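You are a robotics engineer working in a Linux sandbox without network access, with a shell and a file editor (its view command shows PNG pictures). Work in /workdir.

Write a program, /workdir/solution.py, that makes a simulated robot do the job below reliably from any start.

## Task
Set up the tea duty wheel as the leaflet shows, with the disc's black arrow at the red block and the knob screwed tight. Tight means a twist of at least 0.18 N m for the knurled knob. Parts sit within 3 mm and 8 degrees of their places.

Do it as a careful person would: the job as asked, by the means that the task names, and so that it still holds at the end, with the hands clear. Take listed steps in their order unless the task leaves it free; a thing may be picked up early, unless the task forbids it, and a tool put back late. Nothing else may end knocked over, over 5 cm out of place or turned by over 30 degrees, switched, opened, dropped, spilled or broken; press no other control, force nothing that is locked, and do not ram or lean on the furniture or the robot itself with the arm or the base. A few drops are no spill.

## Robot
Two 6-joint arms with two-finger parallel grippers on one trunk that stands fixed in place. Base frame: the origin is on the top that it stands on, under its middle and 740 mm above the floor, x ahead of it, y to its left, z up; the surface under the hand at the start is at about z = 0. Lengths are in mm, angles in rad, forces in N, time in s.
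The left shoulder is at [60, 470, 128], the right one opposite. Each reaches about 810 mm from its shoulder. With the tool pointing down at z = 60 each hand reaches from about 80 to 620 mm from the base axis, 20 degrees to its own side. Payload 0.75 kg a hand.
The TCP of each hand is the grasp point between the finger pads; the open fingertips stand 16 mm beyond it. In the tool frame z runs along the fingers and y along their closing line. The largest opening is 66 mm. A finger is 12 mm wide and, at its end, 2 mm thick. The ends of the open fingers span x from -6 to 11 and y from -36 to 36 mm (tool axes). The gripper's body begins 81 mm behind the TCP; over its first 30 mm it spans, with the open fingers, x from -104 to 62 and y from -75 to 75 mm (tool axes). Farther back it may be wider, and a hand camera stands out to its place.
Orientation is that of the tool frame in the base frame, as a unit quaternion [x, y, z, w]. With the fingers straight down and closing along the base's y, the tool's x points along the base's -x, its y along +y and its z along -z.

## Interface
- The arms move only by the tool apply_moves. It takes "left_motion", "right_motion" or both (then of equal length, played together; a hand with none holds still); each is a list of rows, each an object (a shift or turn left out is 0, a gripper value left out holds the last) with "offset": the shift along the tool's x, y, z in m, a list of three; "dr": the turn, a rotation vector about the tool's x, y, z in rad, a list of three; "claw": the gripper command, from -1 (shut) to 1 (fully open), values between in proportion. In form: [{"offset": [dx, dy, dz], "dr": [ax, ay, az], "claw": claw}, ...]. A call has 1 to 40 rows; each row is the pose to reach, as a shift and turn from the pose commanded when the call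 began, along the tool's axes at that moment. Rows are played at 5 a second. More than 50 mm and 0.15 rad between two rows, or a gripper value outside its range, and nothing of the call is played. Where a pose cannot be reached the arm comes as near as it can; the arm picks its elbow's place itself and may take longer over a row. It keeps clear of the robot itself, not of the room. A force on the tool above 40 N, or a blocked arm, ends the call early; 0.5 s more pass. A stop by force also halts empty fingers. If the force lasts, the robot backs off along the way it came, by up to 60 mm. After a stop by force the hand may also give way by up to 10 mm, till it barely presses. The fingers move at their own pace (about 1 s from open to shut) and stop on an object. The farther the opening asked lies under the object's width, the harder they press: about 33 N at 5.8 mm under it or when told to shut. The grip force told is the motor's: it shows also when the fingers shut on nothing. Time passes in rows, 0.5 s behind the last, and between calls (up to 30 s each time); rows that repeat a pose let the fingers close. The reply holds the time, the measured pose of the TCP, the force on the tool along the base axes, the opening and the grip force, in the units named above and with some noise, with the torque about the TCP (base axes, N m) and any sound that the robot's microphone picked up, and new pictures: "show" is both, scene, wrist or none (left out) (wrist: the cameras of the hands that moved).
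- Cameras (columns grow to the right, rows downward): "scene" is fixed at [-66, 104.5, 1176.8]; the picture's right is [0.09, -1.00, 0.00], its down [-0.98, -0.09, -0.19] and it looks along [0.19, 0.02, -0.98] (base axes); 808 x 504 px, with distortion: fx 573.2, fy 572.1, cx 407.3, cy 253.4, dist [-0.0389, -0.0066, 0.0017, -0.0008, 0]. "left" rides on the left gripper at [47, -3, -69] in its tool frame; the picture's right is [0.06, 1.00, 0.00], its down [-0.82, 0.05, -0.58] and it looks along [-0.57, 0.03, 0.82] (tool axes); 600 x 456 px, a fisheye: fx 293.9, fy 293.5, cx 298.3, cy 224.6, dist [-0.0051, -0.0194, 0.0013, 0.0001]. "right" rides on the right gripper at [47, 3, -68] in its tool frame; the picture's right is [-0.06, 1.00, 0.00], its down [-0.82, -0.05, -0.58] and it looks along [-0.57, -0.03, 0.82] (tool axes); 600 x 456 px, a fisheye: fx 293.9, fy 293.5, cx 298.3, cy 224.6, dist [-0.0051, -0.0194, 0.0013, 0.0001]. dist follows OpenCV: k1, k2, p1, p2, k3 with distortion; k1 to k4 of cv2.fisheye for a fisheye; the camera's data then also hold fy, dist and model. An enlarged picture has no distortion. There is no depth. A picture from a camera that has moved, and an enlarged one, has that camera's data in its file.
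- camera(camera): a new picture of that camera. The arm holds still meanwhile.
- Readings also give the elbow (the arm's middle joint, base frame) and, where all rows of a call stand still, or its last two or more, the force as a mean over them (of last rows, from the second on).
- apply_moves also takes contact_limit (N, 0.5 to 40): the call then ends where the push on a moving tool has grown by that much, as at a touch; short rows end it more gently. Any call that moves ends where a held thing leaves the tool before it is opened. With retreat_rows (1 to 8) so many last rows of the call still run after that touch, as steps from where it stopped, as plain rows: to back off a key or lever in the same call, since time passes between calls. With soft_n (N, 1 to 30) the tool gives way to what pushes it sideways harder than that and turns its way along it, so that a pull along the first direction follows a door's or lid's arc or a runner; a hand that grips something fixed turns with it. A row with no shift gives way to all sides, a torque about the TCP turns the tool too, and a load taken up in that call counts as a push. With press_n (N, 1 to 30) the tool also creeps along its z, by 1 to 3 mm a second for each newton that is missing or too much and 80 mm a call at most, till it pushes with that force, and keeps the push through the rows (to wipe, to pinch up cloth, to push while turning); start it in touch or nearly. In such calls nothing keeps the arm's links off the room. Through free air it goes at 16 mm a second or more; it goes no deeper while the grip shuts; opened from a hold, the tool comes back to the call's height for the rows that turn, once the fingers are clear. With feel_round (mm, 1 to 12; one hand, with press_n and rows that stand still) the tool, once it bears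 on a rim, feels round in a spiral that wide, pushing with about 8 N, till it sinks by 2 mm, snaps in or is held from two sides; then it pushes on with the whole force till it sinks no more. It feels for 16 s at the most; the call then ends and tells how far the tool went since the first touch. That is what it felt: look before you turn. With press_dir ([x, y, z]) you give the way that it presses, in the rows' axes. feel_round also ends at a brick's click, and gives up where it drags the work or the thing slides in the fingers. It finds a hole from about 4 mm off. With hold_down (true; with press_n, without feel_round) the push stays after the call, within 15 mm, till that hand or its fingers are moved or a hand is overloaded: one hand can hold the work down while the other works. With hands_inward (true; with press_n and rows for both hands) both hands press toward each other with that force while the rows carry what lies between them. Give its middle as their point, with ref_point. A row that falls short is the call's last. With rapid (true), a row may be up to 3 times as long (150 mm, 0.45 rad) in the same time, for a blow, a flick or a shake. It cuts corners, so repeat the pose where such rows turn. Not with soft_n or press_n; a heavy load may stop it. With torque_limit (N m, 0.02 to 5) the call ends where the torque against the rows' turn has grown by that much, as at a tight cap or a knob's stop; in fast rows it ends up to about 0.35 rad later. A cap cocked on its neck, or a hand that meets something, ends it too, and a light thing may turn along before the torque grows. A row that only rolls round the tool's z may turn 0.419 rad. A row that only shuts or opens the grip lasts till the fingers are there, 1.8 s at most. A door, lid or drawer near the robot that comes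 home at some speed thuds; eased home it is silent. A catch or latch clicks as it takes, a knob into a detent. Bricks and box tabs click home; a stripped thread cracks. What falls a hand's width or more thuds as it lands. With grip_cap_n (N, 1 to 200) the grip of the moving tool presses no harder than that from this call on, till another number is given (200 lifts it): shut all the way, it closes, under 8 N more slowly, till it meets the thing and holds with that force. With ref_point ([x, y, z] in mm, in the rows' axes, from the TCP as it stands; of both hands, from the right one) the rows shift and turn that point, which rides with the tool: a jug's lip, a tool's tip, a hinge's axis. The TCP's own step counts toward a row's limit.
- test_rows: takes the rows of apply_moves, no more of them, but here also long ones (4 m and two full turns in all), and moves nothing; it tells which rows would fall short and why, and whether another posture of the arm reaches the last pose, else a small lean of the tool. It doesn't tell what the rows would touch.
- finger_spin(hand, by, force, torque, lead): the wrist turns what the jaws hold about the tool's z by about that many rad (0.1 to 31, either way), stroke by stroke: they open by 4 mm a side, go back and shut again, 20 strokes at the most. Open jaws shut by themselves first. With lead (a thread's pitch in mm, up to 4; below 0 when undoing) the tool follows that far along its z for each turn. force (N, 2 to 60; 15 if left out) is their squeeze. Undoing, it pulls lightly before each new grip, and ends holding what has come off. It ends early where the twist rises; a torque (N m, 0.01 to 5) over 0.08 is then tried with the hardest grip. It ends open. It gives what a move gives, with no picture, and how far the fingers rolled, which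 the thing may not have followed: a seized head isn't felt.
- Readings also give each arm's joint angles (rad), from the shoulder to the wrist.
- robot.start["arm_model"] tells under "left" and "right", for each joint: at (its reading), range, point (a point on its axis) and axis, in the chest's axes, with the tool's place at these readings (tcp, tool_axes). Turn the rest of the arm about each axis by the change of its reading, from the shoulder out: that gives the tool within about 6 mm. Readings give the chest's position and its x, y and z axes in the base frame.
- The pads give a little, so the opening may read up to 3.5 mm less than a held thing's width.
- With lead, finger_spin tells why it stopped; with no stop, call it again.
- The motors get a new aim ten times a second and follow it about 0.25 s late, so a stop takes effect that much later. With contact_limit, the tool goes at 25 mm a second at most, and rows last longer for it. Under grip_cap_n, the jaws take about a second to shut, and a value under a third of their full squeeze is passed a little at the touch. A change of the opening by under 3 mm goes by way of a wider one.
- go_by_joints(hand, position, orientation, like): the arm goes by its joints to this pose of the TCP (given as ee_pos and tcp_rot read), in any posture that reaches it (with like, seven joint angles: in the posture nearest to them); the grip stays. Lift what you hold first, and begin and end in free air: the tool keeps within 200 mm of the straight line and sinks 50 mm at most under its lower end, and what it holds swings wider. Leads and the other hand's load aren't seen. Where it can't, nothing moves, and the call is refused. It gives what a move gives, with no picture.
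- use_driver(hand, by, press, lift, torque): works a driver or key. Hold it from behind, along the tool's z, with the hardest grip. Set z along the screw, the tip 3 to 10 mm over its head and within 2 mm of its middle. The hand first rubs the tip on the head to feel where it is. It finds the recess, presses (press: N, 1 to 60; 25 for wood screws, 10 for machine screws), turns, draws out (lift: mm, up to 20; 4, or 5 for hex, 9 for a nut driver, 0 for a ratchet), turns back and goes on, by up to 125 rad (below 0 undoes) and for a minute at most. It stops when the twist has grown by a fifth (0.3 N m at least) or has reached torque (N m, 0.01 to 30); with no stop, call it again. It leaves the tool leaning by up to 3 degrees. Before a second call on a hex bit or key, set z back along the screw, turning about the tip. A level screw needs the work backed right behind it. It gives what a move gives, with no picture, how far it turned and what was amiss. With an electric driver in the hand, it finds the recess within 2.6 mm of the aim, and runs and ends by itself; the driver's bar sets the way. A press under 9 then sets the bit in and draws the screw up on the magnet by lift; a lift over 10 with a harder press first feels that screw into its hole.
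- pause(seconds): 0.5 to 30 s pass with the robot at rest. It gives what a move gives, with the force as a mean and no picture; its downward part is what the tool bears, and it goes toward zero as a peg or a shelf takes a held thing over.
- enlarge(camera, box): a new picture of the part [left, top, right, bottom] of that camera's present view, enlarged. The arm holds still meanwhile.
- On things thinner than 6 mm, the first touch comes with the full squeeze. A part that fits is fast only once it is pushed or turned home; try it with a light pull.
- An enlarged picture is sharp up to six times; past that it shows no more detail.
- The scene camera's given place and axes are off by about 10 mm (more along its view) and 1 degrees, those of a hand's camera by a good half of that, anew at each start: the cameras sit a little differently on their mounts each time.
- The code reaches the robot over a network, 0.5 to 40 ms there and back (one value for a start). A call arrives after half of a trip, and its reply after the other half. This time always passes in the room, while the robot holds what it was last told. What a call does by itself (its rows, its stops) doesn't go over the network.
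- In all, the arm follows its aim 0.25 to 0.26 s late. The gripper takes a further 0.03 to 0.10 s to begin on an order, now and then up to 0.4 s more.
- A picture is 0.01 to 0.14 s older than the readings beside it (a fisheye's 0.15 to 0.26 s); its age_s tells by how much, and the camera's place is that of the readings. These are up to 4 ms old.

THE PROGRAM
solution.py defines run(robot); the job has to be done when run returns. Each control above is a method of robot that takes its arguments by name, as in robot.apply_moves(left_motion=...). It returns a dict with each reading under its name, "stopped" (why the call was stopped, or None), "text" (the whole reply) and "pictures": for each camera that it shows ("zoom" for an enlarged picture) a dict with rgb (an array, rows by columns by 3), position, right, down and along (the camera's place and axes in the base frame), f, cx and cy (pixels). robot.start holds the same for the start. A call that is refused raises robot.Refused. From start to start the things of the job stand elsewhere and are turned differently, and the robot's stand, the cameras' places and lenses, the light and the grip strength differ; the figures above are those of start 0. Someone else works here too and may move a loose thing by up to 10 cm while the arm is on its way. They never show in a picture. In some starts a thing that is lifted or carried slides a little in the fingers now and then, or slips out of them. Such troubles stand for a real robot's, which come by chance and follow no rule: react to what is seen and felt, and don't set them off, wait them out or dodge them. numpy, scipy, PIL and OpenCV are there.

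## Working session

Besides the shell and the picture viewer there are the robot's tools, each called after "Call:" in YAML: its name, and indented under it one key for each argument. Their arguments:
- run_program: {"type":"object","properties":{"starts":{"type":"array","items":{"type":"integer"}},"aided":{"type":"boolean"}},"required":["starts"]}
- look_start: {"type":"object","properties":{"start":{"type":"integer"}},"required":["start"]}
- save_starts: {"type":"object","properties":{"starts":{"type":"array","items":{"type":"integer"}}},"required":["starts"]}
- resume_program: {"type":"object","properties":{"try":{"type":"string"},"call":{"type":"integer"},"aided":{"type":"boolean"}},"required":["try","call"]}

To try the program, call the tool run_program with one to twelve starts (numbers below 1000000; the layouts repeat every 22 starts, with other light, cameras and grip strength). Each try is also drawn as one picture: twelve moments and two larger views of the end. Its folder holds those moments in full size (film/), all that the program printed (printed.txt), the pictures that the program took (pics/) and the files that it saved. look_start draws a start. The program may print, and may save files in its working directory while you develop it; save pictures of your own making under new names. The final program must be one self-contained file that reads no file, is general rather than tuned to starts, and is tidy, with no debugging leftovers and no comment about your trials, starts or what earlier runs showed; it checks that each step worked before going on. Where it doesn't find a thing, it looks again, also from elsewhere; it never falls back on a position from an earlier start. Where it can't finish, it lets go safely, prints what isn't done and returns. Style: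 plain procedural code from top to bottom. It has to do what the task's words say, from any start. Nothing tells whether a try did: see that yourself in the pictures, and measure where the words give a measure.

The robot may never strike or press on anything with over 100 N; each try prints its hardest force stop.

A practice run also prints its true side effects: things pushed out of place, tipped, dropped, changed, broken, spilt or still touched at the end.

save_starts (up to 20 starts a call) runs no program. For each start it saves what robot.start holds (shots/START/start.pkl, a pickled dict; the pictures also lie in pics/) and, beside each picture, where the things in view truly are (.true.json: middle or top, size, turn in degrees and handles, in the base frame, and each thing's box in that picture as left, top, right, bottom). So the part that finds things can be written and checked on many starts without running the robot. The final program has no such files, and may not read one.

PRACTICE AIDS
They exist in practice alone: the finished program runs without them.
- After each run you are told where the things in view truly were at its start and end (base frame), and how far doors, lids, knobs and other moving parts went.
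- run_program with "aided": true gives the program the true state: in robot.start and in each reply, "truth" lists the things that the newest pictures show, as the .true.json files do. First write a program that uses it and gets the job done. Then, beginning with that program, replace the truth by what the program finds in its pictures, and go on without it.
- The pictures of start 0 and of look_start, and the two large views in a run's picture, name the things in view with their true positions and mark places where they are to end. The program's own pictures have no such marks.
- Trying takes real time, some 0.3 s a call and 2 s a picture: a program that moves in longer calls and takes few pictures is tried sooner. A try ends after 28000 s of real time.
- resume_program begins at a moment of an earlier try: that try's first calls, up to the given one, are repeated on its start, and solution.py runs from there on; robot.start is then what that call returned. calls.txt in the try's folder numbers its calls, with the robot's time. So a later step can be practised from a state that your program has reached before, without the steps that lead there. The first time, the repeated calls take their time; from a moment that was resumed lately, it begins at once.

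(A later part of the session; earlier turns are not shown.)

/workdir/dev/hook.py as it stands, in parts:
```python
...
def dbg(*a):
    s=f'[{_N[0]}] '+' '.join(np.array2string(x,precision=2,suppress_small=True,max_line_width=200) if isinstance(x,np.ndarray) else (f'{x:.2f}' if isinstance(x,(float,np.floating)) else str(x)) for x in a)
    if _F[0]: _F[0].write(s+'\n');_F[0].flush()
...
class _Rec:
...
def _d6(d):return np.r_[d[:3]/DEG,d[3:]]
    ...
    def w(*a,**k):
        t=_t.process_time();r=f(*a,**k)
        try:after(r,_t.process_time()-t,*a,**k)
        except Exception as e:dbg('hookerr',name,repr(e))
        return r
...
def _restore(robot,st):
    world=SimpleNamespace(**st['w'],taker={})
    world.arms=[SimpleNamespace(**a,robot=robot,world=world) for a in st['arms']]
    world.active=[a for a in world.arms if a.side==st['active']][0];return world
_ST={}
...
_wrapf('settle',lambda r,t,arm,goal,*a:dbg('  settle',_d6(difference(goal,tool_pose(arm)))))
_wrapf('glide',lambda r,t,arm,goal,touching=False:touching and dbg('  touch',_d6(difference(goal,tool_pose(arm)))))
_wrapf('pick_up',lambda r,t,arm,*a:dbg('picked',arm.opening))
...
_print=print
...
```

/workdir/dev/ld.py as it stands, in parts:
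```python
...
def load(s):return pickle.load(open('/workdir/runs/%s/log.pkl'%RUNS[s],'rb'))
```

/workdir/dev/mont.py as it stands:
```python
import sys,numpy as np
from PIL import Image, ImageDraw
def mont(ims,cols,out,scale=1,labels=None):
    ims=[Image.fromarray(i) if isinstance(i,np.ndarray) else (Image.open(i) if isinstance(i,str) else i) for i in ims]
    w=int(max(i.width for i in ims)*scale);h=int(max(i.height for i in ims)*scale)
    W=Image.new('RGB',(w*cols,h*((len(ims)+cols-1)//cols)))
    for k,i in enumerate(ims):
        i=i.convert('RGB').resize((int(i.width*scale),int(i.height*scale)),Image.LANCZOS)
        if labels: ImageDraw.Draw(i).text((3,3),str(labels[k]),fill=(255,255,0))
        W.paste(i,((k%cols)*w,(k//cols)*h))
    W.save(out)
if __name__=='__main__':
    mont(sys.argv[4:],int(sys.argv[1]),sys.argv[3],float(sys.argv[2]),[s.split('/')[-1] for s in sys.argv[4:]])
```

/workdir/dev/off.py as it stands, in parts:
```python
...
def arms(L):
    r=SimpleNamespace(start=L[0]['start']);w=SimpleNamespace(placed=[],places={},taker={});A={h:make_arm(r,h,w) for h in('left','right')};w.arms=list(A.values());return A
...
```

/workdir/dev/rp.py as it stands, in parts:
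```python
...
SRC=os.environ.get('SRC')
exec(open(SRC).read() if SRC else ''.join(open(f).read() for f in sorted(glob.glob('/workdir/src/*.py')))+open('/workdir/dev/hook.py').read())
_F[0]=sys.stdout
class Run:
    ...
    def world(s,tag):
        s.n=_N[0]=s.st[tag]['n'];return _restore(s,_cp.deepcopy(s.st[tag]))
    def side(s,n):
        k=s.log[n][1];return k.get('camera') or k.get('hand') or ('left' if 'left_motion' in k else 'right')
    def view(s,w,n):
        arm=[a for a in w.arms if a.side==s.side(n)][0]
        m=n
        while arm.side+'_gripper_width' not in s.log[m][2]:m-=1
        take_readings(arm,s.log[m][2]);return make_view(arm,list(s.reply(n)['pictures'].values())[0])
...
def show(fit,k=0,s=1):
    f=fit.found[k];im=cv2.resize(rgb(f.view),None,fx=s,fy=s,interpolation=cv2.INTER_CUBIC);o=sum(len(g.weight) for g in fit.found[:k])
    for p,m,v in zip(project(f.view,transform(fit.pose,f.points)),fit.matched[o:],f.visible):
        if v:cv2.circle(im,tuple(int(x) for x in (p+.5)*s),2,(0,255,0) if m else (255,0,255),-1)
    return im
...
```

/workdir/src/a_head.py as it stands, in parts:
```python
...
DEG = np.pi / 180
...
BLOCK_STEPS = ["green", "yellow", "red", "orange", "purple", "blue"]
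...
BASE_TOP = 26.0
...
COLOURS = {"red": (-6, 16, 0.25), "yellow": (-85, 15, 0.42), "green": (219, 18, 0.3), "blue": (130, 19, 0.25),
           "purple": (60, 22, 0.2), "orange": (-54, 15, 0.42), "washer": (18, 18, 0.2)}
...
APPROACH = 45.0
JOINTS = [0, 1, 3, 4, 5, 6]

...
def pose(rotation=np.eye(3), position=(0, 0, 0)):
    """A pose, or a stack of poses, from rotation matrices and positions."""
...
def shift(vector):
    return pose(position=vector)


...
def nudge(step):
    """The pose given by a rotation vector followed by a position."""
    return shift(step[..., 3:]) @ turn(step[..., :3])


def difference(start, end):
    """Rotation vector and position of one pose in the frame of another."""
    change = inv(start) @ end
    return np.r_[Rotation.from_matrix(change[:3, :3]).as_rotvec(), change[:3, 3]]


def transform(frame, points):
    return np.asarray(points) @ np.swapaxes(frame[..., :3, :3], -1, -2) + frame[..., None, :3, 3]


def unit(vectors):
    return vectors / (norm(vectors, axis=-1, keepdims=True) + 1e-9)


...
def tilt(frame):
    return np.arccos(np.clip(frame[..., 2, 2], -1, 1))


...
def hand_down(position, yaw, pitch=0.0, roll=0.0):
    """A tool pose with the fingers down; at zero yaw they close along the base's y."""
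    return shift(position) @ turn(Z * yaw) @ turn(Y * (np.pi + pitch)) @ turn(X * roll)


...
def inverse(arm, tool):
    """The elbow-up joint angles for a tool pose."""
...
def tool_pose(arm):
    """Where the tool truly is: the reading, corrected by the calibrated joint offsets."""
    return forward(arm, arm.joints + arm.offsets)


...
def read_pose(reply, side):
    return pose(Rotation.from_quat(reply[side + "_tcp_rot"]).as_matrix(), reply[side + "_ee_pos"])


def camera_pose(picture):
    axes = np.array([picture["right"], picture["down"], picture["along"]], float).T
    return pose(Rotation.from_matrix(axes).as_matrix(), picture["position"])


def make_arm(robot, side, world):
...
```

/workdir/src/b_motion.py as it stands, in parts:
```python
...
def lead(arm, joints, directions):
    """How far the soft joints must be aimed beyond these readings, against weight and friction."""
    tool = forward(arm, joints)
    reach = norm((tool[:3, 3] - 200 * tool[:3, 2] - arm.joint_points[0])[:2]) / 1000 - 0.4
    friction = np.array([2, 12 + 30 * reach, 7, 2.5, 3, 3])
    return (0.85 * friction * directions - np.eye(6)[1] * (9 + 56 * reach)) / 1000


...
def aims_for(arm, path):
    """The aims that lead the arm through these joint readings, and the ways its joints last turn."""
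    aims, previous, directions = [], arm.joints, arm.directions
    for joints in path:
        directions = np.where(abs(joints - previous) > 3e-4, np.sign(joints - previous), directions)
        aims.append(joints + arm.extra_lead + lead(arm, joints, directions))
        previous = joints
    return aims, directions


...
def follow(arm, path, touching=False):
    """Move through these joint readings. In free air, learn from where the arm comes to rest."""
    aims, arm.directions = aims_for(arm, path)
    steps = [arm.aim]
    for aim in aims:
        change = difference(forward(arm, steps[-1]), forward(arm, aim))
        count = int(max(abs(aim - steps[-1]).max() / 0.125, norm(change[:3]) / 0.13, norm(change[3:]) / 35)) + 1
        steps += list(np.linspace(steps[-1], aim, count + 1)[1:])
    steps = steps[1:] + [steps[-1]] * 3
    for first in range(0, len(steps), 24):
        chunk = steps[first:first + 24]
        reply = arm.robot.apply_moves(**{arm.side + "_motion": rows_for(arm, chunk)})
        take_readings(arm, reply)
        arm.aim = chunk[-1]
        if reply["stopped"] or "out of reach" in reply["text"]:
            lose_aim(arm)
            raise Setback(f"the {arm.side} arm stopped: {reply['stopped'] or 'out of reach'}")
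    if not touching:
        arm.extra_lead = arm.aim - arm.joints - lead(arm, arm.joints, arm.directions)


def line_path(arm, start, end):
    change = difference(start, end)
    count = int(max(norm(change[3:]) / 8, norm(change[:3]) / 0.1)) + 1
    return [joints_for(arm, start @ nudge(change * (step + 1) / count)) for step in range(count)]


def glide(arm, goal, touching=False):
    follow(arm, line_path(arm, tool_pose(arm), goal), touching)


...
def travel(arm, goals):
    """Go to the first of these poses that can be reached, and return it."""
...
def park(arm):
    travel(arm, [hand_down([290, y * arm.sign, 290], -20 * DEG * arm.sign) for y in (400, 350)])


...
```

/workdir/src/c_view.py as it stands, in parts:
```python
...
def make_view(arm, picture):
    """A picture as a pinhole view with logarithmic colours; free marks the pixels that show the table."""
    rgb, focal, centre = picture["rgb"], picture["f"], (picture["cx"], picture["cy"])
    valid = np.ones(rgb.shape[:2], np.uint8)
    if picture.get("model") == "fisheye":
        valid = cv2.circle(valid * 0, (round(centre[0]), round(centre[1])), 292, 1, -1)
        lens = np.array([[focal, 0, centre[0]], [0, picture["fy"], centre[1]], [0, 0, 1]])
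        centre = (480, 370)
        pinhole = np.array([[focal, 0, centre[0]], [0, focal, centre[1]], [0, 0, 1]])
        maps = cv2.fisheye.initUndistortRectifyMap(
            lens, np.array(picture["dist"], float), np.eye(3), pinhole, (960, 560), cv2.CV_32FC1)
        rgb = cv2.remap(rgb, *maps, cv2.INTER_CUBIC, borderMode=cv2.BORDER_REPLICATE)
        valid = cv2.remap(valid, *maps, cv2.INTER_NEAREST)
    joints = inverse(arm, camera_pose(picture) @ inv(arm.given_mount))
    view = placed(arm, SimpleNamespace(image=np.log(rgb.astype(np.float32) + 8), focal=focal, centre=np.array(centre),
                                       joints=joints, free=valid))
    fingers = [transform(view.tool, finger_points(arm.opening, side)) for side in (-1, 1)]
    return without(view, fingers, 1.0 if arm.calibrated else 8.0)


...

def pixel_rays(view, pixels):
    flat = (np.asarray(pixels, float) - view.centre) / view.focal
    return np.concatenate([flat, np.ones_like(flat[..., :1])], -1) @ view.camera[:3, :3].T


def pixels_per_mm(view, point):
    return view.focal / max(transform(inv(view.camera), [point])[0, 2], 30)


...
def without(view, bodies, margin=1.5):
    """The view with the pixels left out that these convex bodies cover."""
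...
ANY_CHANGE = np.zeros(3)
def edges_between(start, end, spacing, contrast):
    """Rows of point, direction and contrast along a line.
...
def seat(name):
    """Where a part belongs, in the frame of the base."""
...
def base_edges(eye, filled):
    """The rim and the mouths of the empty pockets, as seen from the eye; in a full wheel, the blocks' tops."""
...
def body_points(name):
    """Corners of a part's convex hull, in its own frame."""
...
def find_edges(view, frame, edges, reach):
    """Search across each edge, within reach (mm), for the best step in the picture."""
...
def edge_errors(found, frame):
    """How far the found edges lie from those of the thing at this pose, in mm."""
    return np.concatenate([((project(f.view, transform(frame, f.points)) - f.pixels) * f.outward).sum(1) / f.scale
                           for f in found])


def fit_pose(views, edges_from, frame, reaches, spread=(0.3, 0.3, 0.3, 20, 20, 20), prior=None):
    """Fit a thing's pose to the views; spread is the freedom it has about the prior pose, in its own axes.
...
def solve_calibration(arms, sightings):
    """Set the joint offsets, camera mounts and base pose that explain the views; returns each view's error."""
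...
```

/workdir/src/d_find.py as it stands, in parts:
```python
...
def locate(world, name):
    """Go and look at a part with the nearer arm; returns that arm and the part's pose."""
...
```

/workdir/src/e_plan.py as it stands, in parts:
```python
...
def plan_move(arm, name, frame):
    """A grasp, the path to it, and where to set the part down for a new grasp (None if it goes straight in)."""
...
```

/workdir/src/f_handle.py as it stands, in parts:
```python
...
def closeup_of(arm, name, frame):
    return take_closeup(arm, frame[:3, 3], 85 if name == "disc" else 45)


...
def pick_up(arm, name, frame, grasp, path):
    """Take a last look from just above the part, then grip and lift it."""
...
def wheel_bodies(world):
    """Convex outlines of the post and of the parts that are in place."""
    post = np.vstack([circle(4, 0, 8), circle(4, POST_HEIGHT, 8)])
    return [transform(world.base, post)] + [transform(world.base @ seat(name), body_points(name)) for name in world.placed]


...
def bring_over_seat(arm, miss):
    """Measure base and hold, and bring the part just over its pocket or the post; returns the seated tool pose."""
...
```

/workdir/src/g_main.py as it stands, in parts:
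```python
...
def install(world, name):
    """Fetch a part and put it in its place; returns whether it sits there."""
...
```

View /tmp/o.png

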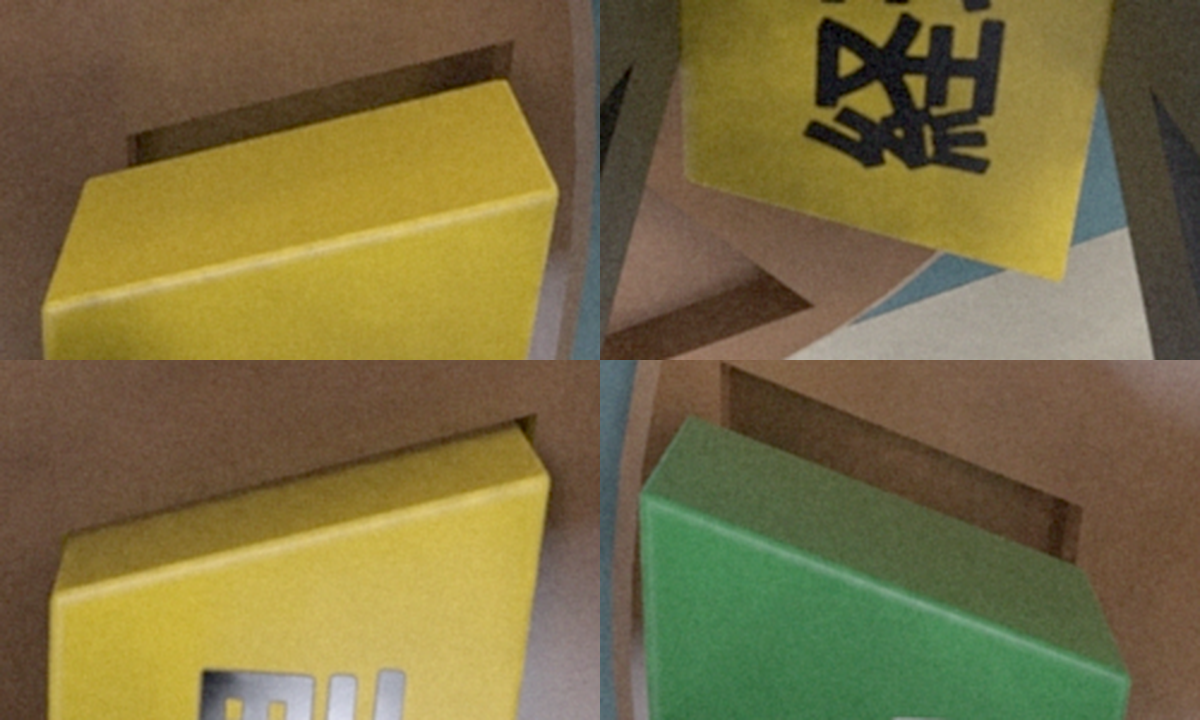

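```bash
cd /workdir; cat > /tmp/a.py <<'E'
exec(open('/workdir/dev/rp.py').read())
R=Run('009');w=R.world('survey');_F[0]=None
r0=refit;last=[None]
def refit(view,*a):
    last[0]=view;return r0(view,*a)
m0=measure_hold;cnt=[0];ims=[]
def measure_hold(arm):
    m0(arm);v=last[0];h=arm.holding
    v=without(v,[transform(v.tool@h.pose,body_points(h.name))]+wheel_bodies(w),0.8)
    f=fit_pose([v],lambda e:base_edges(e,w.placed),w.base,(4,2.5,1.5,1),(.002,.002,.002,20,20,.1))
    d=(f.pose-w.base)@seat(h.name)[:,3]
    _print(R.n,h.name,'share %.2f %d'%(f.share,f.count),'height %.0f'%((v.tool@h.pose)[2,3]-38.5),'pocket shift in tool',v.tool[:3,:3].T@d[:3],'hold',h.pose[:3,3],'pitch %.1f'%(np.arcsin(h.pose[0,2])/DEG));ims.append(show(f))
g0=glide
def glide(arm,goal,touching=False):
    g0(arm,goal,touching)
    if touching and arm.holding:
        h=arm.holding;d=difference(w.base@seat(h.name)@inv(h.pose),tool_pose(arm));_print('      touch',_d6(d))
for n in BLOCK_STEPS:install(w,n)
mont(ims[:6],3,'/tmp/o.png',.6)
E
./py /tmp/a.py
```

```text
275 green share 1.00 58 height 38 pocket shift in tool [ 0.15  0.15 -0.02] hold [ 2.33  1.03 20.2 ] pitch -0.6
282 green share 0.99 74 height 16 pocket shift in tool [-0.37  0.67 -0.07] hold [ 2.45  0.98 20.03] pitch -0.9
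      touch [-0.52 -0.02 -0.13  0.06  0.98  1.67]
332 yellow share 1.00 64 height 39 pocket shift in tool [-0.35  0.41 -0.02] hold [ 1.11  0.98 19.61] pitch -3.3
339 yellow share 0.97 66 height 13 pocket shift in tool [-0.13 -0.08  0.08] hold [ 1.4   1.12 19.2 ] pitch -3.8
      touch [-0.08  0.32  0.15  0.73  0.5  -7.65]
      touch [-0.4   0.51 -0.31  0.69  0.92 -6.7 ]
350 yellow share 1.00 62 height 39 pocket shift in tool [-0.11  0.16 -0.01] hold [ 1.04  1.13 19.77] pitch -5.0
357 yellow share 0.96 64 height 12 pocket shift in tool [-0.07  0.15 -0.  ] hold [ 1.61  1.06 18.91] pitch -5.8
      touch [-0.27  0.19 -0.86 -0.16  1.05 -6.9 ]
      touch [-0.45  0.37 -0.74 -0.22  2.03 -4.92]
375 yellow share 1.00 62 height 40 pocket shift in tool [-0.31  0.37 -0.01] hold [ 1.64  1.01 18.9 ] pitch -11.5
382 yellow share 0.97 59 height 13 pocket shift in tool [ 0.22  0.01 -0.01] hold [ 1.93  0.8  18.43] pitch -11.8
      touch [-0.24  0.16  0.43  0.78  0.37 -7.68]
      touch [-0.48  0.34 -0.02  1.26  0.56 -7.71]
406 yellow share 0.98 60 height 37 pocket shift in tool [-0.05 -0.04 -0.  ] hold [ 1.57  0.99 19.04] pitch -11.3
413 yellow share 1.00 61 height 13 pocket shift in tool [-0.07 -0.03  0.02] hold [ 1.94  0.82 18.13] pitch -13.4
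      touch [-0.53  0.35 -0.6  -2.09 -2.09 -7.87]
      touch [-0.5   0.46 -0.6  -1.38 -1.37 -8.14]
424 yellow share 0.95 59 height 37 pocket shift in tool [-0.11  0.24  0.01] hold [ 1.67  0.99 18.87] pitch -12.6
431 yellow share 0.97 60 height 9 pocket shift in tool [-0.14  0.12  0.02] hold [ 1.97  0.79 18.32] pitch -13.0
      touch [-0.19  0.38 -0.11 -2.56 -0.79 -7.22]
      touch [-0.19  0.38 -0.11 -2.42 -0.52 -7.25]
444 yellow share 0.92 57 height 37 pocket shift in tool [-0.15  0.2   0.01] hold [ 1.78  0.93 18.6 ] pitch -12.4
451 yellow share 0.98 55 height 13 pocket shift in tool [-0.13  0.19  0.01] hold [ 1.94  0.8  18.28] pitch -12.7
      touch [-0.19  0.12 -0.01 -1.94  1.21  0.21]
501 red share 1.00 47 height 38 pocket shift in tool [-0.07  0.42 -0.03] hold [ 1.67  1.12 17.22] pitch 1.6
508 red share 0.91 32 height 15 pocket shift in tool [-0.24  0.51 -0.  ] hold [ 1.74  1.17 16.97] pitch 1.5
      touch [-0.05 -0.18  0.25 -1.59 -0.41 -3.16]
      touch [-0.04 -0.34  0.02 -1.35 -0.78 -1.16]
      touch [ 0.04 -0.26 -0.06 -1.29 -0.55 -0.05]
623 orange share 0.90 44 height 38 pocket shift in tool [-0.06  0.36  0.01] hold [ 0.99  1.03 16.96] pitch 1.4
630 orange share 0.97 35 height 16 pocket shift in tool [-0.19  0.59  0.03] hold [ 1.47  1.33 15.93] pitch 0.5
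      touch [-0.42 -0.23 -0.41 -1.35  0.62 -2.79]
      touch [-0.29 -0.29  0.06 -1.44  0.59 -1.87]
      touch [-0.29 -0.29  0.07 -1.55  0.94  0.73]
684 purple share 0.99 67 height 42 pocket shift in tool [-0.57  0.2  -0.02] hold [ 0.25  1.09 16.68] pitch -0.7
691 purple share 0.98 59 height 15 pocket shift in tool [-0.33  0.37 -0.09] hold [ 0.33  1.12 16.53] pitch -0.7
      touch [ 0.07 -0.07  0.38 -0.35 -0.07 -2.41]
      touch [-0.04 -0.03  0.16 -0.56 -0.08 -1.3 ]
      touch [ 0.15 -0.2  -0.06 -1.07 -0.25  1.18]
739 blue share 1.00 46 height 41 pocket shift in tool [-0.25  0.25 -0.  ] hold [ 1.56  1.02 17.08] pitch -0.9
746 blue share 1.00 36 height 15 pocket shift in tool [-0.46  0.48  0.01] hold [ 1.68  1.   16.85] pitch -1.2
      touch [ 0.35  0.63  0.22  0.92 -0.81 -7.17]
      touch [ 0.34  0.79 -0.19  1.22 -1.02 -7.09]
759 blue share 1.00 43 height 40 pocket shift in tool [ 1.49 -0.16 -0.05] hold [ 1.66  0.95 16.71] pitch -2.1
766 blue share 0.97 34 height 15 pocket shift in tool [-0.34  0.63  0.03] hold [ 1.75  0.94 16.55] pitch -2.3
      touch [ 0.01  0.03 -0.2  -1.64 -0.48 -7.05]
      touch [ 0.09  0.27 -0.2  -0.93 -0.58 -6.92]
783 blue share 0.98 41 height 38 pocket shift in tool [-0.22  0.29  0.01] hold [ 1.66  0.91 16.37] pitch -3.5
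790 blue share 0.94 29 height 15 pocket shift in tool [-0.12  0.58  0.04] hold [ 1.72  0.96 16.26] pitch -3.8
      touch [ 0.13  0.33 -0.27 -0.31 -2.67 -7.27]
      touch [ 0.06  0.41 -0.11 -0.   -2.88 -7.2 ]
807 blue share 0.95 42 height 40 pocket shift in tool [-0.35  0.12  0.02] hold [ 1.71  0.92 16.17] pitch -4.8
814 blue share 0.97 34 height 15 pocket shift in tool [-0.21  0.4   0.03] hold [ 1.84  0.92 15.92] pitch -5.0
      touch [ 0.2   0.59 -0.4  -1.56 -2.01 -7.2 ]
      touch [ 0.54  0.91 -0.16 -1.13 -2.2  -7.11]
831 blue share 1.00 42 height 37 pocket shift in tool [0.01 0.34 0.01] hold [ 1.93  0.94 17.47] pitch -5.8
838 blue share 0.95 35 height 14 pocket shift in tool [-0.44  0.73  0.04] hold [ 2.04  1.01 17.22] pitch -5.9
      touch [-0.13  0.17  0.02 -1.33  2.48 -2.42]
      touch [ 0.04  0.17  0.18 -1.23  1.98 -0.74]
```

```bash
cd /workdir; cat > /tmp/a.py <<'E'
exec(open('/workdir/dev/rp.py').read())
R=Run('009');w=R.world('survey');_F[0]=None
r0=refit;D=[]
def refit(view,name,*a):
    f=r0(view,name,*a)
    if name not in w.placed and tilt(inv(w.base)@f.pose)<1 and norm(difference(w.base@seat(name),f.pose)[3:])<3:kind='seat'
    else:kind='hand' if w.active.holding else 'pre'
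    D.append((kind,name,[view],f.pose,R.n,w.base.copy()));return f
p0=fit_part
def fit_part(views,name,*a):
    f=p0(views,name,*a);D.append(('two',name,views,f.pose,R.n,w.base.copy()));return f
for n in BLOCK_STEPS:install(w,n)
pickle.dump(D,open('/tmp/blk.pkl','wb'))
E
./py /tmp/a.py; cat > /tmp/b.py <<'E'
exec(open('/workdir/dev/rp.py').read())
D=pickle.load(open('/tmp/blk.pkl','rb'))
D=[d for i,d in enumerate(D) if d[0]!='seat' and not(d[0]=='hand' and i%2)]
def corners(p):
    a,b,c,H,ct,cb=p;out=[]
    m=(a-b)/(2*c);k=np.hypot(1,m)
    for z,i in [(H/2,ct),(H/2-ct,0),(cb-H/2,0),(-H/2,cb)]:
        A=a-i*m-i*k;B=b+i*m-i*k
        out+=[[-A,i-c,z],[A,i-c,z],[B,c-i,z],[-B,c-i,z]]
    return np.array(out)
def sil(name,eye,p):
    C=corners(p);ax=unit(-eye);u=unit(np.cross(ax,[.3,.5,.1]));v=np.cross(ax,u)
    q=C-eye;fl=np.c_[q@u,q@v]/(q@ax)[:,None]
    h=cv2.convexHull(np.float32(fl*1000),returnPoints=False,clockwise=True)[:,0]
    red,blue=np.cos(COLOURS[name][0]*DEG),np.sin(COLOURS[name][0]*DEG)
    E=[];I=[]
    for a,b in zip(np.roll(h,1),h):
        if norm(C[a]-C[b])>4:
            e=edges_between(C[a],C[b],1.5,ANY_CHANGE);E.append(e);I+=[(a,b,t) for t in np.linspace(0,1,len(e)+2)[1:-1]]
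    return np.vstack(E),np.array(I)
p=np.array([26,17.3,15,25,.8,1.3]);poses=[d[3] for d in D]
for it in range(4):
    obs=[]
    for d,P in zip(D,poses):
        o=[]
        for v in d[2]:
            e,I=sil(d[1],(inv(P)@v.camera)[:3,3],p);f=find_edges(v,P,e,1.2 if it==0 else .7);o.append((f,I))
        obs.append(o)
    def res1(p,k,x):
        C=corners(p);r=[]
        for f,I in obs[k]:
            f.points=C[I[:,0].astype(int)]*(1-I[:,2:])+C[I[:,1].astype(int)]*I[:,2:]
            r.append(edge_errors([f],poses[k]@nudge(x))*np.sqrt(f.weight))
        return np.concatenate(r+[x/[.5,.5,.5,50,50,50]])
    def res(x):
        pp=x[:6];return np.concatenate([res1(pp,k,x[6+6*k:12+6*k]) for k in range(len(D))]+[(pp-[26,17.3,15,25,.8,1.3])*[.1,.1,float(sys.argv[1]),.1,.1,.1]])
    s=least_squares(res,np.r_[p,np.zeros(6*len(D))],loss='soft_l1',f_scale=.1,max_nfev=8)
    p=s.x[:6];poses=[P@nudge(s.x[6+6*k:12+6*k]) for k,P in enumerate(poses)]
    _print(p,np.median(abs(s.fun)))
for d,P in zip(D,poses):
    h=inv(d[2][0].tool)@P
    _print(d[4],d[0],d[1],_d6(difference(d[3],P)),(h[:3,3],round(np.arcsin(h[0,2])/DEG,1)) if d[0]=='hand' else (P[:3,3],round(tilt(P)/DEG,1)))
E
time ./py /tmp/b.py 100
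```

```text
[26.04 17.26 15.   25.17  0.41  1.35] 0.08582134027228015
[26.02 17.12 15.01 25.26  0.22  1.35] 0.06414077989692496
[26.03 17.09 15.02 25.27  0.19  1.35] 0.0593161024340281
[25.95 16.93 15.   25.27 -0.1   1.54] 0.043660816988710424
259 two green [ 0.95  0.27  0.3   0.12 -0.03 -0.71] (array([309.74, 206.24,  24.3 ]), np.float64(0.9))
265 pre green [ 0.41  0.65  0.08 -0.13  0.16 -0.03] (array([309.76, 206.84,  23.04]), np.float64(0.6))
275 hand green [ 0.23  0.26  0.35 -0.2   0.11  0.17] (array([ 2.53,  1.14, 20.03]), np.float64(-0.9))
314 two yellow [ 0.13 -0.31  0.08  0.12  0.04  0.17] (array([187.23, 253.16,  24.17]), np.float64(1.8))
320 pre yellow [-0.3  -1.96  0.26  0.43  0.04  0.44] (array([187.34, 252.67,  23.5 ]), np.float64(0.7))
339 hand yellow [ 0.23  0.94 -0.31 -0.07  0.05  0.04] (array([ 1.33,  1.07, 19.16]), np.float64(-2.8))
357 hand yellow [ 0.32  0.79 -0.18 -0.09  0.01 -0.04] (array([ 1.52,  1.05, 18.96]), np.float64(-5.0))
382 hand yellow [-0.35  0.17 -0.33  0.08 -0.12  0.  ] (array([ 2.01,  0.91, 18.42]), np.float64(-11.7))
413 hand yellow [-0.59  1.66 -0.31  0.06 -0.15 -0.22] (array([ 2.05,  0.96, 18.33]), np.float64(-11.8))
431 hand yellow [-0.36  0.11 -0.3   0.1  -0.14  0.03] (array([ 2.06,  0.93, 18.28]), np.float64(-12.9))
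451 hand yellow [-0.32  0.2  -0.28  0.1  -0.11  0.04] (array([ 2.04,  0.91, 18.22]), np.float64(-12.5))
485 two red [-0.23  0.15  0.03 -0.02  0.01 -0.13] (array([236.34, 182.51,  24.14]), np.float64(2.8))
491 pre red [ 2.22 -1.37  0.38  0.01  0.44  0.05] (array([236.89, 182.06,  23.42]), np.float64(1.1))
501 hand red [ 0.23 -0.37 -0.14 -0.22  0.15  0.21] (array([ 1.89,  1.26, 17.02]), np.float64(2.0))
537 two orange [-1.86 -0.19 -0.32  0.05 -0.01 -0.17] (array([148.28, 303.31,   0.81]), np.float64(59.4))
602 two orange [ 0.34 -3.32 -0.28 -0.08  0.13 -0.26] (array([144.75, 280.32,  24.26]), np.float64(2.5))
608 pre orange [ 0.6  -0.67  0.14 -0.17  0.12  0.18] (array([145.16, 279.77,  23.61]), np.float64(1.1))
623 hand orange [ 0.04  0.17 -0.1  -0.51  0.13  0.63] (array([ 1.52,  1.15, 16.34]), np.float64(1.3))
662 two purple [-0.57  0.58 -0.41 -0.32  0.27  0.27] (array([329.14, 382.84,  24.17]), np.float64(1.2))
668 pre purple [ 0.46 -0.08 -0.26  0.19  0.18 -0.02] (array([328.21, 382.63,  23.66]), np.float64(0.6))
691 hand purple [ 0.13 -0.12  0.07  0.19  0.08  0.22] (array([ 0.52,  1.05, 16.31]), np.float64(-0.9))
721 two blue [ 0.53 -0.8   1.1  -0.26  0.32 -0.08] (array([137.99, 168.84,  23.71]), np.float64(0.3))
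729 pre blue [ 0.79 -0.44  0.36 -0.21  0.21  0.23] (array([138.11, 169.26,  22.35]), np.float64(0.1))
739 hand blue [ 0.7  -1.54  0.35 -0.3   0.14  0.1 ] (array([ 1.86,  1.16, 16.98]), np.float64(0.6))
759 hand blue [ 0.78 -1.45  0.2  -0.22  0.17  0.01] (array([ 1.88,  1.12, 16.7 ]), np.float64(-0.6))
783 hand blue [ 0.4  -1.39  0.16 -0.27  0.11  0.01] (array([ 1.93,  1.03, 16.35]), np.float64(-2.1))
807 hand blue [ 0.53 -1.41  0.24 -0.28  0.12 -0.  ] (array([ 1.99,  1.04, 16.15]), np.float64(-3.4))
831 hand blue [ 0.95 -1.63  0.27 -0.21  0.18 -0.11] (array([ 2.15,  1.11, 17.56]), np.float64(-4.2))
real	0m16.253s
user	0m18.897s
sys	0m0.305s
```

```bash
cd /workdir; cat >> dev/hook.py <<'E'
def resumed(robot,run_name,tag):
    import glob
    st=_pk.load(open(glob.glob(f'/workdir/runs/{run_name}*')[0]+'/log.pkl','rb'))['st'][tag]
    world=_restore(robot,st);_ST['start']=st=dict(st,n=0);return world
E
cat > /tmp/body.py <<'E'
def BODY(robot):
    world=resumed(robot,'009','green');name='yellow'
    arm, frame = locate(world, name)
    grasp, path, rest = plan_move(arm, name, frame)
    pick_up(arm, name, frame, grasp, path)
    tool = bring_over_seat(arm, np.zeros(3))
    def look(tag):
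        v=closeup_of(arm,name,tool_pose(arm)@arm.holding.pose)
        f=refit(v,name,v.tool@arm.holding.pose,(.02,.2,.02,3,3,3));dbg('LOOK',tag,_d6(difference(world.base@seat(name)@inv(arm.holding.pose),v.tool)))
    look('above')
    for h in (8,6.5,5,3.5,2,0):
        glide(arm,shift(Z*h)@tool,touching=True);look(h)
E
./mk /tmp/body.py
```

```text
(no output)
```

Call:
resume_program:
  try: "009_start2"
  call: 305

```text
start 2: the program ran to its end; ended at 390 s after 61 calls; force stops 0; side effects: duty yellow is still touched; picture: runs/011_start2/film.png
truly, at the start (base frame, mm): wheel base middle [215.0, 20.0, 43.0], turned -90.0 degrees; red name block middle [230.0, 185.0, 23.0], turned -82.0 degrees; yellow name block middle [180.0, 255.0, 23.0], turned 89.0 degrees; green name block middle [303.0, 209.0, 23.0], turned 38.0 degrees; blue name block middle [132.0, 170.0, 23.0], turned 75.0 degrees; purple name block middle [320.0, 386.0, 23.0], turned 29.0 degrees; orange name block middle [156.0, 335.0, 23.0], turned -80.0 degrees; black spacer middle [10.0, -169.0, 5.0], turned -142.0 degrees; duty disc middle [250.0, -210.0, 19.0], turned 131.0 degrees; pink washer middle [64.0, -89.0, 5.0], turned 170.0 degrees; knurled knob middle [142.0, -323.0, 19.0], turned 93.0 degrees; teal work board middle [270.0, 20.0, 5.0], turned -90.0 degrees; tea duty wheel leaflet middle [543.0, 420.0, 133.0], turned -90.0 degrees
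truly, at the end (base frame, mm): wheel base middle [215.0, 20.0, 43.0], turned -90.0 degrees; red name block middle [230.0, 185.0, 23.0], turned -82.0 degrees; yellow name block middle [176.0, -48.0, 31.0], turned -30.0 degrees; green name block middle [254.0, -48.0, 30.0], turned 30.0 degrees; blue name block middle [132.0, 170.0, 23.0], turned 75.0 degrees; purple name block middle [320.0, 386.0, 23.0], turned 29.0 degrees; orange name block middle [156.0, 335.0, 23.0], turned -80.0 degrees; black spacer middle [10.0, -169.0, 5.0], turned -142.0 degrees; duty disc middle [250.0, -210.0, 19.0], turned 131.0 degrees; pink washer middle [64.0, -89.0, 5.0], turned 170.0 degrees; knurled knob middle [142.0, -323.0, 19.0], turned 93.0 degrees; teal work board middle [270.0, 20.0, 5.0], turned -90.0 degrees
calls 61 wall 94 cpu 8
```

```bash
cd /workdir; d=$(ls -d runs/* | tail -1); echo $d; cat $d/dbg.txt; ls $d/pics | grep png | sort -n | tr '\n' ' '
```

```text
runs/011_start2
[9] fit_part yellow 0.80 237 [187.35 253.11  24.38] near [192. 270.  20.] tilt 1.44 2.31
[11] plan left yellow cost 0.12 w 30 holdtilt 0.00 tooltilt 1.44 rest None 1.22
[15]   refit yellow 0.93 137 [ 0.2  -0.74 -0.04 -0.78  0.02 -1.41]
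[16]   settle [-0.23 -0.16  0.19  0.17  0.05 -0.87]
[17]   touch [-0.29 -0.24  0.39  0.4   0.45 -0.2 ]
[19] picked 29.10
[25]   refit yellow 1.00 118 [ 0.2  -2.93  0.09 -1.7  -0.98 -3.54]
[27]   base [219.49  18.54  26.08] 179.70 0.24
[32]   refit yellow 0.99 117 [-0.63 -0.38 -0.02  0.3  -0.16  0.38]
[33]   settle [ 0.12 -0.2  -0.04  0.18  0.67  0.77]
[41]   settle [ 0.3  -0.01  0.07 -0.23 -0.82  0.11]
[43]   refit yellow 0.99 117 [-0.36  0.01  0.13 -0.12 -0.02 -0.2 ]
[43] LOOK above [  0.37   0.13   0.07   0.23  -2.99 -10.35]
[44]   touch [ 0.08  0.05  0.08 -0.13 -0.35 -1.03]
[46]   refit yellow 0.97 114 [-0.44  0.02  0.18 -0.11 -0.04 -0.19]
[46] LOOK 8 [ 0.16  0.27  0.06  0.78 -2.41 -8.5 ]
[47]   touch [-0.28 -0.32 -0.16 -1.6   0.85 -0.44]
[49]   refit yellow 0.97 114 [-0.27 -0.42  0.23  0.11  0.02  0.02]
[49] LOOK 6.50 [-0.29 -0.15 -0.1  -0.82 -1.1  -6.4 ]
[50]   touch [-0.46 -0.15  0.09 -0.78  3.   -1.24]
[52]   refit yellow 0.97 115 [-0.35  0.06  0.19 -0.18 -0.01 -0.3 ]
[52] LOOK 5 [-0.41  0.08  0.07  0.19  1.25 -6.11]
[53]   touch [-0.38  0.07  0.32 -1.4   2.04 -0.22]
[55]   refit yellow 0.90 107 [-0.28  1.18 -0.1  -0.83 -0.18 -1.09]
[55] LOOK 3.50 [-0.27  0.26  0.22 -0.23  0.06 -3.41]
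[56]   touch [-0.4   0.07 -0.04 -1.32  1.92 -1.92]
[58]   refit yellow 0.92 109 [-0.2   1.47 -0.93 -0.59 -0.35 -0.74]
[58] LOOK 2 [-0.25  0.33 -0.01 -0.16 -0.   -3.65]
[59]   touch [-0.18  0.    0.1  -1.77  1.8  -0.36]
[61]   refit yellow 0.93 111 [-0.47  2.62 -0.46 -1.36 -0.29 -1.44]
[61] LOOK 0 [-0.22  0.15  0.1  -0.24 -0.24  0.22]
338_zoom.png 344_zoom.png 348_zoom.png 354_zoom.png 365_zoom.png 367_left.png 373_zoom.png 384_zoom.png 387_zoom.png 391_zoom.png 394_zoom.png 397_zoom.png 400_zoom.png 403_zoom.png 
```

```bash
cd /workdir; cat > /tmp/a.py <<'E'
exec(open('/workdir/dev/rp.py').read())
for nm in('011','009'):
  R=Run(nm);w=R.world('start' if nm=='011' else 'survey');_F[0]=None
  for n in R.pics if nm=='011' else R.pics[::9]:
    s=R.side(n);arm=[a for a in w.arms if a.side==s][0]
    p=list(R.log[n][2]['pictures'].values())[0]
    T=read_pose(R.log[n-1][2],s);m=n-2
    while s+'_ee_pos' not in R.log[m][2]:m-=1
    _print(n,s,R.log[n][0],'pic-pause',_d6(difference(T,camera_pose(p)@inv(arm.given_mount))),'pause-move',_d6(difference(read_pose(R.log[m][2],s),T))[3:])
E
./py /tmp/a.py
```

```text
Traceback (most recent call last):
  File "/tmp/a.py", line 3, in <module>
    R=Run(nm);w=R.world('start' if nm=='011' else 'survey');_F[0]=None
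  File "<string>", line 15, in __init__
FileNotFoundError: [Errno 2] No such file or directory: '/workdir/runs/011_start2/pics/000_zoom.png'
```

```bash
cd /workdir; sed -i "s|for k,p in s.start\['pictures'\].items():p\['rgb'\]=.*|for k,p in s.start.get('pictures',{}).items():p['rgb']=np.zeros((456,600,3),np.uint8)|" dev/rp.py; ./py /tmp/a.py
```

```text
5 left enlarge pic-pause [ 0.    0.02 -0.   -0.42 -0.8   0.3 ] pause-move [-0.03  0.22  0.11]
9 left enlarge pic-pause [-0.16  0.17 -0.08  1.61  0.26  0.18] pause-move [-0.1   0.09 -0.21]
15 left enlarge pic-pause [-0.18  0.15 -0.04  1.6   0.15  0.12] pause-move [ 0.  -0.1  0.1]
25 left enlarge pic-pause [ 0.04  0.27 -0.08  1.44 -2.05  0.34] pause-move [ 0.09  0.18 -0.11]
27 left camera pic-pause [ 0.04  0.27 -0.08  1.44 -2.04  0.25] pause-move [ 0.04  0.09 -0.  ]
32 left enlarge pic-pause [ 0.1   0.2  -0.06  1.52 -1.69  0.49] pause-move [-0.02 -0.08  0.3 ]
43 left enlarge pic-pause [ 0.06  0.14 -0.01  1.29 -1.93  0.24] pause-move [-0.15 -0.05 -0.19]
46 left enlarge pic-pause [ 0.07  0.21 -0.03  1.56 -1.85  0.22] pause-move [-0.11 -0.03  0.31]
49 left enlarge pic-pause [ 0.08  0.14  0.05  1.27 -1.94  0.44] pause-move [-0.03  0.14  0.1 ]
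52 left enlarge pic-pause [ 0.03  0.24 -0.03  1.32 -1.63  0.13] pause-move [0. 0. 0.]
55 left enlarge pic-pause [ 0.1   0.19 -0.11  1.46 -1.86  0.49] pause-move [-0.02 -0.01 -0.2 ]
58 left enlarge pic-pause [ 0.13  0.26  0.02  1.34 -1.83  0.07] pause-move [0.02 0.01 0.2 ]
61 left enlarge pic-pause [-0.06  0.14 -0.01  1.65 -1.86  0.39] pause-move [-0.03 -0.08  0.21]
6 right camera pic-pause [ 0.1   0.01  0.02 -0.35 -0.08 -0.1 ] pause-move [ 0.11 -0.1  -0.09]
86 right camera pic-pause [-0.09  0.11  0.02 -0.21  0.56  0.4 ] pause-move [-0.24 -0.03  0.06]
177 left camera pic-pause [-0.13 -0.07 -0.07  0.59  0.44 -0.18] pause-move [ 0.06  0.08 -0.1 ]
232 right camera pic-pause [ 0.11 -0.11  0.06 -0.69 -0.44 -0.04] pause-move [ 0.1  -0.    0.02]
277 left camera pic-pause [ 0.09  0.06  0.05 -0.   -0.86 -0.07] pause-move [ 0.05 -0.08 -0.  ]
339 left enlarge pic-pause [ 0.07  0.2  -0.03  1.33 -1.83  0.45] pause-move [-0.02 -0.08  0.31]
413 left enlarge pic-pause [ 0.03  0.23  0.02  1.52 -1.67  0.44] pause-move [-0.06 -0.04  0.32]
481 left enlarge pic-pause [ 0.04  0.3  -0.05  1.99 -1.4   0.15] pause-move [-0.09 -0.11  0.01]
537 left enlarge pic-pause [-0.06  0.28 -0.04  1.82 -1.52  0.27] pause-move [0. 0. 0.]
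579 right camera pic-pause [ 0.02 -0.12  0.06 -0.52 -0.46  0.03] pause-move [0.08 0.   0.11]
630 left enlarge pic-pause [-0.1   0.12  0.04  2.04 -0.53  0.5 ] pause-move [ 0.05 -0.07  0.21]
710 left camera pic-pause [-0.11 -0.05 -0.04  0.41  0.29 -0.14] pause-move [-0.12 -0.04 -0.4 ]
761 left camera pic-pause [ 0.14  0.09 -0.03  0.47 -1.73  0.1 ] pause-move [-0.   0.  -0.1]
833 left camera pic-pause [ 0.05  0.19 -0.08  0.53 -1.75  0.41] pause-move [-0.11 -0.   -0.09]
907 right enlarge pic-pause [ 0.26 -0.03 -0.01  0.37 -0.35  0.05] pause-move [0.14 0.08 0.29]
979 left enlarge pic-pause [-0.13  0.03 -0.01  1.14  0.5   0.22] pause-move [ 0.13 -0.03  0.21]
1076 right enlarge pic-pause [ 0.22 -0.1   0.03  0.63 -0.62  0.07] pause-move [0.05 0.09 0.2 ]
1150 right camera pic-pause [-0.01  0.16  0.04 -0.15  0.37  0.4 ] pause-move [ 0.1 -0.  -0. ]
1249 right enlarge pic-pause [ 0.2   0.01  0.04  0.16 -0.5   0.29] pause-move [ 0.09 -0.05 -0.1 ]
1360 right enlarge pic-pause [0.14 0.12 0.02 0.44 0.36 0.35] pause-move [-0.04  0.22  0.1 ]
```

```bash
cd /workdir; cat > /tmp/a.py <<'E'
exec(open('/workdir/dev/rp.py').read())
R=Run('009');w=R.world('cal');_F[0]=None
for mode in('pic','read'):
    S=[]
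    w=R.world('cal')
    for n in [n for n in R.pics if n<196]:
        arm=[a for a in w.arms if a.side==R.side(n)][0];v=R.view(w,n)
        f=fit_pose([v],lambda e:base_edges(e,()),w.base,(6,4,2.5,1.5,1),(.1,.1,.1,20,20,20))
        if mode=='read':v.joints=arm.joints.copy()
        if f.share>.6:S.append((arm,f))
    e=solve_calibration(w.arms,S);_print(mode,e,e.mean(),w.base[:3,3])
    for a in w.arms:_print(a.side,a.offsets/DEG,_d6(difference(a.given_mount,a.mount)))
# model of the difference
for s in('left','right'):
    A=[];B=[]
    for n in R.pics:
        if R.side(n)==s:
            p=list(R.log[n][2]['pictures'].values())[0];T=read_pose(R.log[n-1][2],s)
            A.append(np.c_[T[:3,:3],np.eye(3)]);B.append(np.array(p['position'])-T[:3,3])
    A=np.vstack(A);B=np.concatenate(B);x=np.linalg.lstsq(A,B,rcond=None)[0];_print(s,x,(A@x-B).reshape(-1,3).std(0))
E
./py /tmp/a.py
```

```text
pic [0.18 0.11 0.07 0.18 0.1  0.19 0.12 0.19 0.25 0.4  0.2  0.15 0.16 0.14 0.22 0.08 0.19 0.23 0.2  0.17] 0.17636585950950348 [220.08  18.58  26.  ]
right [-0.84 -0.18 -0.12  1.04  0.1  -1.47] [-0.43 -0.39 -0.39  3.17 -1.28  7.92]
left [ 0.84  0.02 -0.24 -0.53 -1.98 -2.64] [ 0.29  0.06  0.11  0.92  2.68 -6.02]
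read [0.18 0.25 0.16 0.2  0.12 0.08 0.14 0.18 0.15 0.28 0.21 0.2  0.23 0.26 0.15 0.15 0.27 0.2  0.15 0.22] 0.1898413734102828 [219.51  18.55  26.  ]
right [-0.87 -0.09 -0.12  1.02  0.11 -1.45] [-0.38 -0.42 -0.41  3.28 -1.12  7.31]
left [ 0.8  -0.06 -0.27 -0.66 -1.86 -2.65] [ 0.36  0.05  0.11  0.33  1.38 -6.  ]
left [ 47.02  -2.81 -68.67   0.78   0.61   0.68] [0.16 0.16 0.16]
right [ 47.04   2.81 -68.56   0.21  -0.42  -0.82] [0.19 0.17 0.15]
```

```bash
cd /workdir; python3 - <<'E'
p='/workdir/src/c_view.py';s=open(p).read()
s=s.replace("    joints = inverse(arm, camera_pose(picture) @ inv(arm.given_mount))\n","")
s=s.replace("joints=joints, free=valid))","joints=arm.joints, free=valid))")
s=s[:s.index("def pixel_rays")]+s[s.index("def pixels_per_mm"):]
open(p,'w').write(s)
p='/workdir/src/b_motion.py';s=open(p).read()
s=s.replace('''        directions = np.where(abs(joints - previous) > 3e-4, np.sign(joints - previous), directions)
        aims.append(joints + arm.extra_lead + lead(arm, joints, directions))
        previous = joints
''','''        turning = abs(joints - previous) > SLACK
        directions, previous = np.where(turning, np.sign(joints - previous), directions), np.where(turning, joints, previous)
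        aims.append(joints + arm.extra_lead + lead(arm, joints, directions))
''')
s=s.replace("        arm.extra_lead = arm.aim - arm.joints - lead(arm, arm.joints, arm.directions)","        arm.extra_lead += GAIN * (path[-1] - arm.joints)")
s=s.replace('''def line_path(arm, start, end):
    change = difference(start, end)
    count = int(max(norm(change[3:]) / 8,''','''def line_path(arm, start, end, step_length=8.0):
    change = difference(start, end)
    count = int(max(norm(change[3:]) / step_length,''')
s=s.replace('''def glide(arm, goal, touching=False):
    follow(arm, line_path(arm, tool_pose(arm), goal), touching)''','''def glide(arm, goal, touching=False, step_length=8.0):
    follow(arm, line_path(arm, tool_pose(arm), goal, step_length), touching)''')
open(p,'w').write(s)
p='/workdir/src/a_head.py';s=open(p).read()
s=s.replace("JOINTS = [0","SLACK = np.array([1, 4, 4, 1, 2, 1]) / 1000\nGAIN = 0.6\nJOINTS = [0")
open(p,'w').write(s)
p='/workdir/dev/hook.py';s=open(p).read()
s=s.replace("lambda r,t,arm,goal,touching=False:touching","lambda r,t,arm,goal,touching=False,**k:touching")
open(p,'w').write(s)
E
cat > /tmp/body.py <<'E'
def BODY(robot):
    global GAIN
    world = SimpleNamespace(base=shift([210, 0, BASE_TOP]), placed=[], places={}, taker={})
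    world.arms = [make_arm(robot, side, world) for side in ("right", "left")]
    park(world.arms[0]);arm=world.arms[1];arm.opening=30
    for rep in range(2):
      for k,(x,y,yaw) in enumerate([(254,-48,30),(176,-48,-30),(140,20,-90),(176,88,30),(294,20,-90),(254,88,-30)]):
        for GAIN,pace in [(1,8),(.6,8),(.6,1.2),(.3,1.2)]:
            tool=hand_down([x,y,100],yaw*DEG)
            travel(arm,[tool@shift([-42,0,-35])]);glide(arm,shift(Z*14)@tool);E=[]
            for h in(9,5,2,-1):
                glide(arm,shift(Z*h)@tool,step_length=pace);E+=list((tool_pose(arm)-shift(Z*h)@tool)[:3]@[0,0,28,1])
            dbg('R',GAIN,pace,k,*E)
E
./mk /tmp/body.py
```

```text
(no output)
```

Call:
run_program:
  starts: [2,5]

```text
start 2: the program ran to its end; ended at 576 s after 340 calls; force stops 0; side effects: none; picture: runs/012_start2/film.png
truly, at the start (base frame, mm): wheel base middle [215.0, 20.0, 43.0], turned -90.0 degrees; red name block middle [230.0, 185.0, 23.0], turned -82.0 degrees; yellow name block middle [180.0, 255.0, 23.0], turned 89.0 degrees; green name block middle [303.0, 209.0, 23.0], turned 38.0 degrees; blue name block middle [132.0, 170.0, 23.0], turned 75.0 degrees; purple name block middle [320.0, 386.0, 23.0], turned 29.0 degrees; orange name block middle [156.0, 335.0, 23.0], turned -80.0 degrees; black spacer middle [10.0, -169.0, 5.0], turned -142.0 degrees; duty disc middle [250.0, -210.0, 19.0], turned 131.0 degrees; pink washer middle [64.0, -89.0, 5.0], turned 170.0 degrees; knurled knob middle [142.0, -323.0, 19.0], turned 93.0 degrees; teal work board middle [270.0, 20.0, 5.0], turned -90.0 degrees; tea duty wheel leaflet middle [543.0, 420.0, 133.0], turned -90.0 degrees
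truly, at the end (base frame, mm): wheel base middle [215.0, 20.0, 43.0], turned -90.0 degrees; red name block middle [230.0, 185.0, 23.0], turned -82.0 degrees; yellow name block middle [180.0, 255.0, 23.0], turned 89.0 degrees; green name block middle [303.0, 209.0, 23.0], turned 38.0 degrees; blue name block middle [132.0, 170.0, 23.0], turned 75.0 degrees; purple name block middle [320.0, 386.0, 23.0], turned 29.0 degrees; orange name block middle [156.0, 335.0, 23.0], turned -80.0 degrees; black spacer middle [10.0, -169.0, 5.0], turned -142.0 degrees; duty disc middle [250.0, -210.0, 19.0], turned 131.0 degrees; pink washer middle [64.0, -89.0, 5.0], turned 170.0 degrees; knurled knob middle [142.0, -323.0, 19.0], turned 93.0 degrees; teal work board middle [270.0, 20.0, 5.0], turned -90.0 degrees; tea duty wheel leaflet middle [543.0, 420.0, 133.0], turned -90.0 degrees
calls 340 wall 356 cpu 10

start 5: the program ran to its end; ended at 568 s after 341 calls; force stops 0; side effects: none; picture: runs/012_start5/film.png
truly, at the start (base frame, mm): wheel base middle [215.0, 20.0, 43.0], turned -90.0 degrees; red name block middle [175.0, 281.0, 23.0], turned 9.0 degrees; yellow name block middle [71.0, 318.0, 13.0], turned -146.0 degrees; green name block middle [245.0, 324.0, 23.0], turned 174.0 degrees; blue name block middle [80.0, 244.0, 17.0], turned 164.0 degrees; purple name block middle [272.0, 408.0, 13.0], turned -4.0 degrees; orange name block middle [150.0, 353.0, 23.0], turned -80.0 degrees; black spacer middle [1.0, -124.0, 5.0], turned 66.0 degrees; duty disc middle [165.0, -169.0, 19.0], turned -176.0 degrees; pink washer middle [266.0, -301.0, 15.0], turned -87.0 degrees; knurled knob middle [68.0, -233.0, 9.0], turned -110.0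 degrees; tea duty wheel leaflet middle [543.0, 420.0, 133.0], turned -90.0 degrees
truly, at the end (base frame, mm): wheel base middle [215.0, 20.0, 43.0], turned -90.0 degrees; red name block middle [175.0, 281.0, 23.0], turned 9.0 degrees; yellow name block middle [71.0, 318.0, 13.0], turned -146.0 degrees; green name block middle [245.0, 324.0, 23.0], turned 174.0 degrees; blue name block middle [80.0, 244.0, 17.0], turned 164.0 degrees; purple name block middle [272.0, 408.0, 13.0], turned -4.0 degrees; orange name block middle [150.0, 353.0, 23.0], turned -80.0 degrees; black spacer middle [1.0, -124.0, 5.0], turned 66.0 degrees; duty disc middle [165.0, -169.0, 19.0], turned -176.0 degrees; pink washer middle [266.0, -301.0, 15.0], turned -87.0 degrees; knurled knob middle [68.0, -233.0, 9.0], turned -110.0 degrees; teal work board middle [270.0, 20.0, 5.0], turned -90.0 degrees; tea duty wheel leaflet middle [543.0, 420.0, 133.0], turned -90.0 degrees
calls 341 wall 353 cpu 10
```

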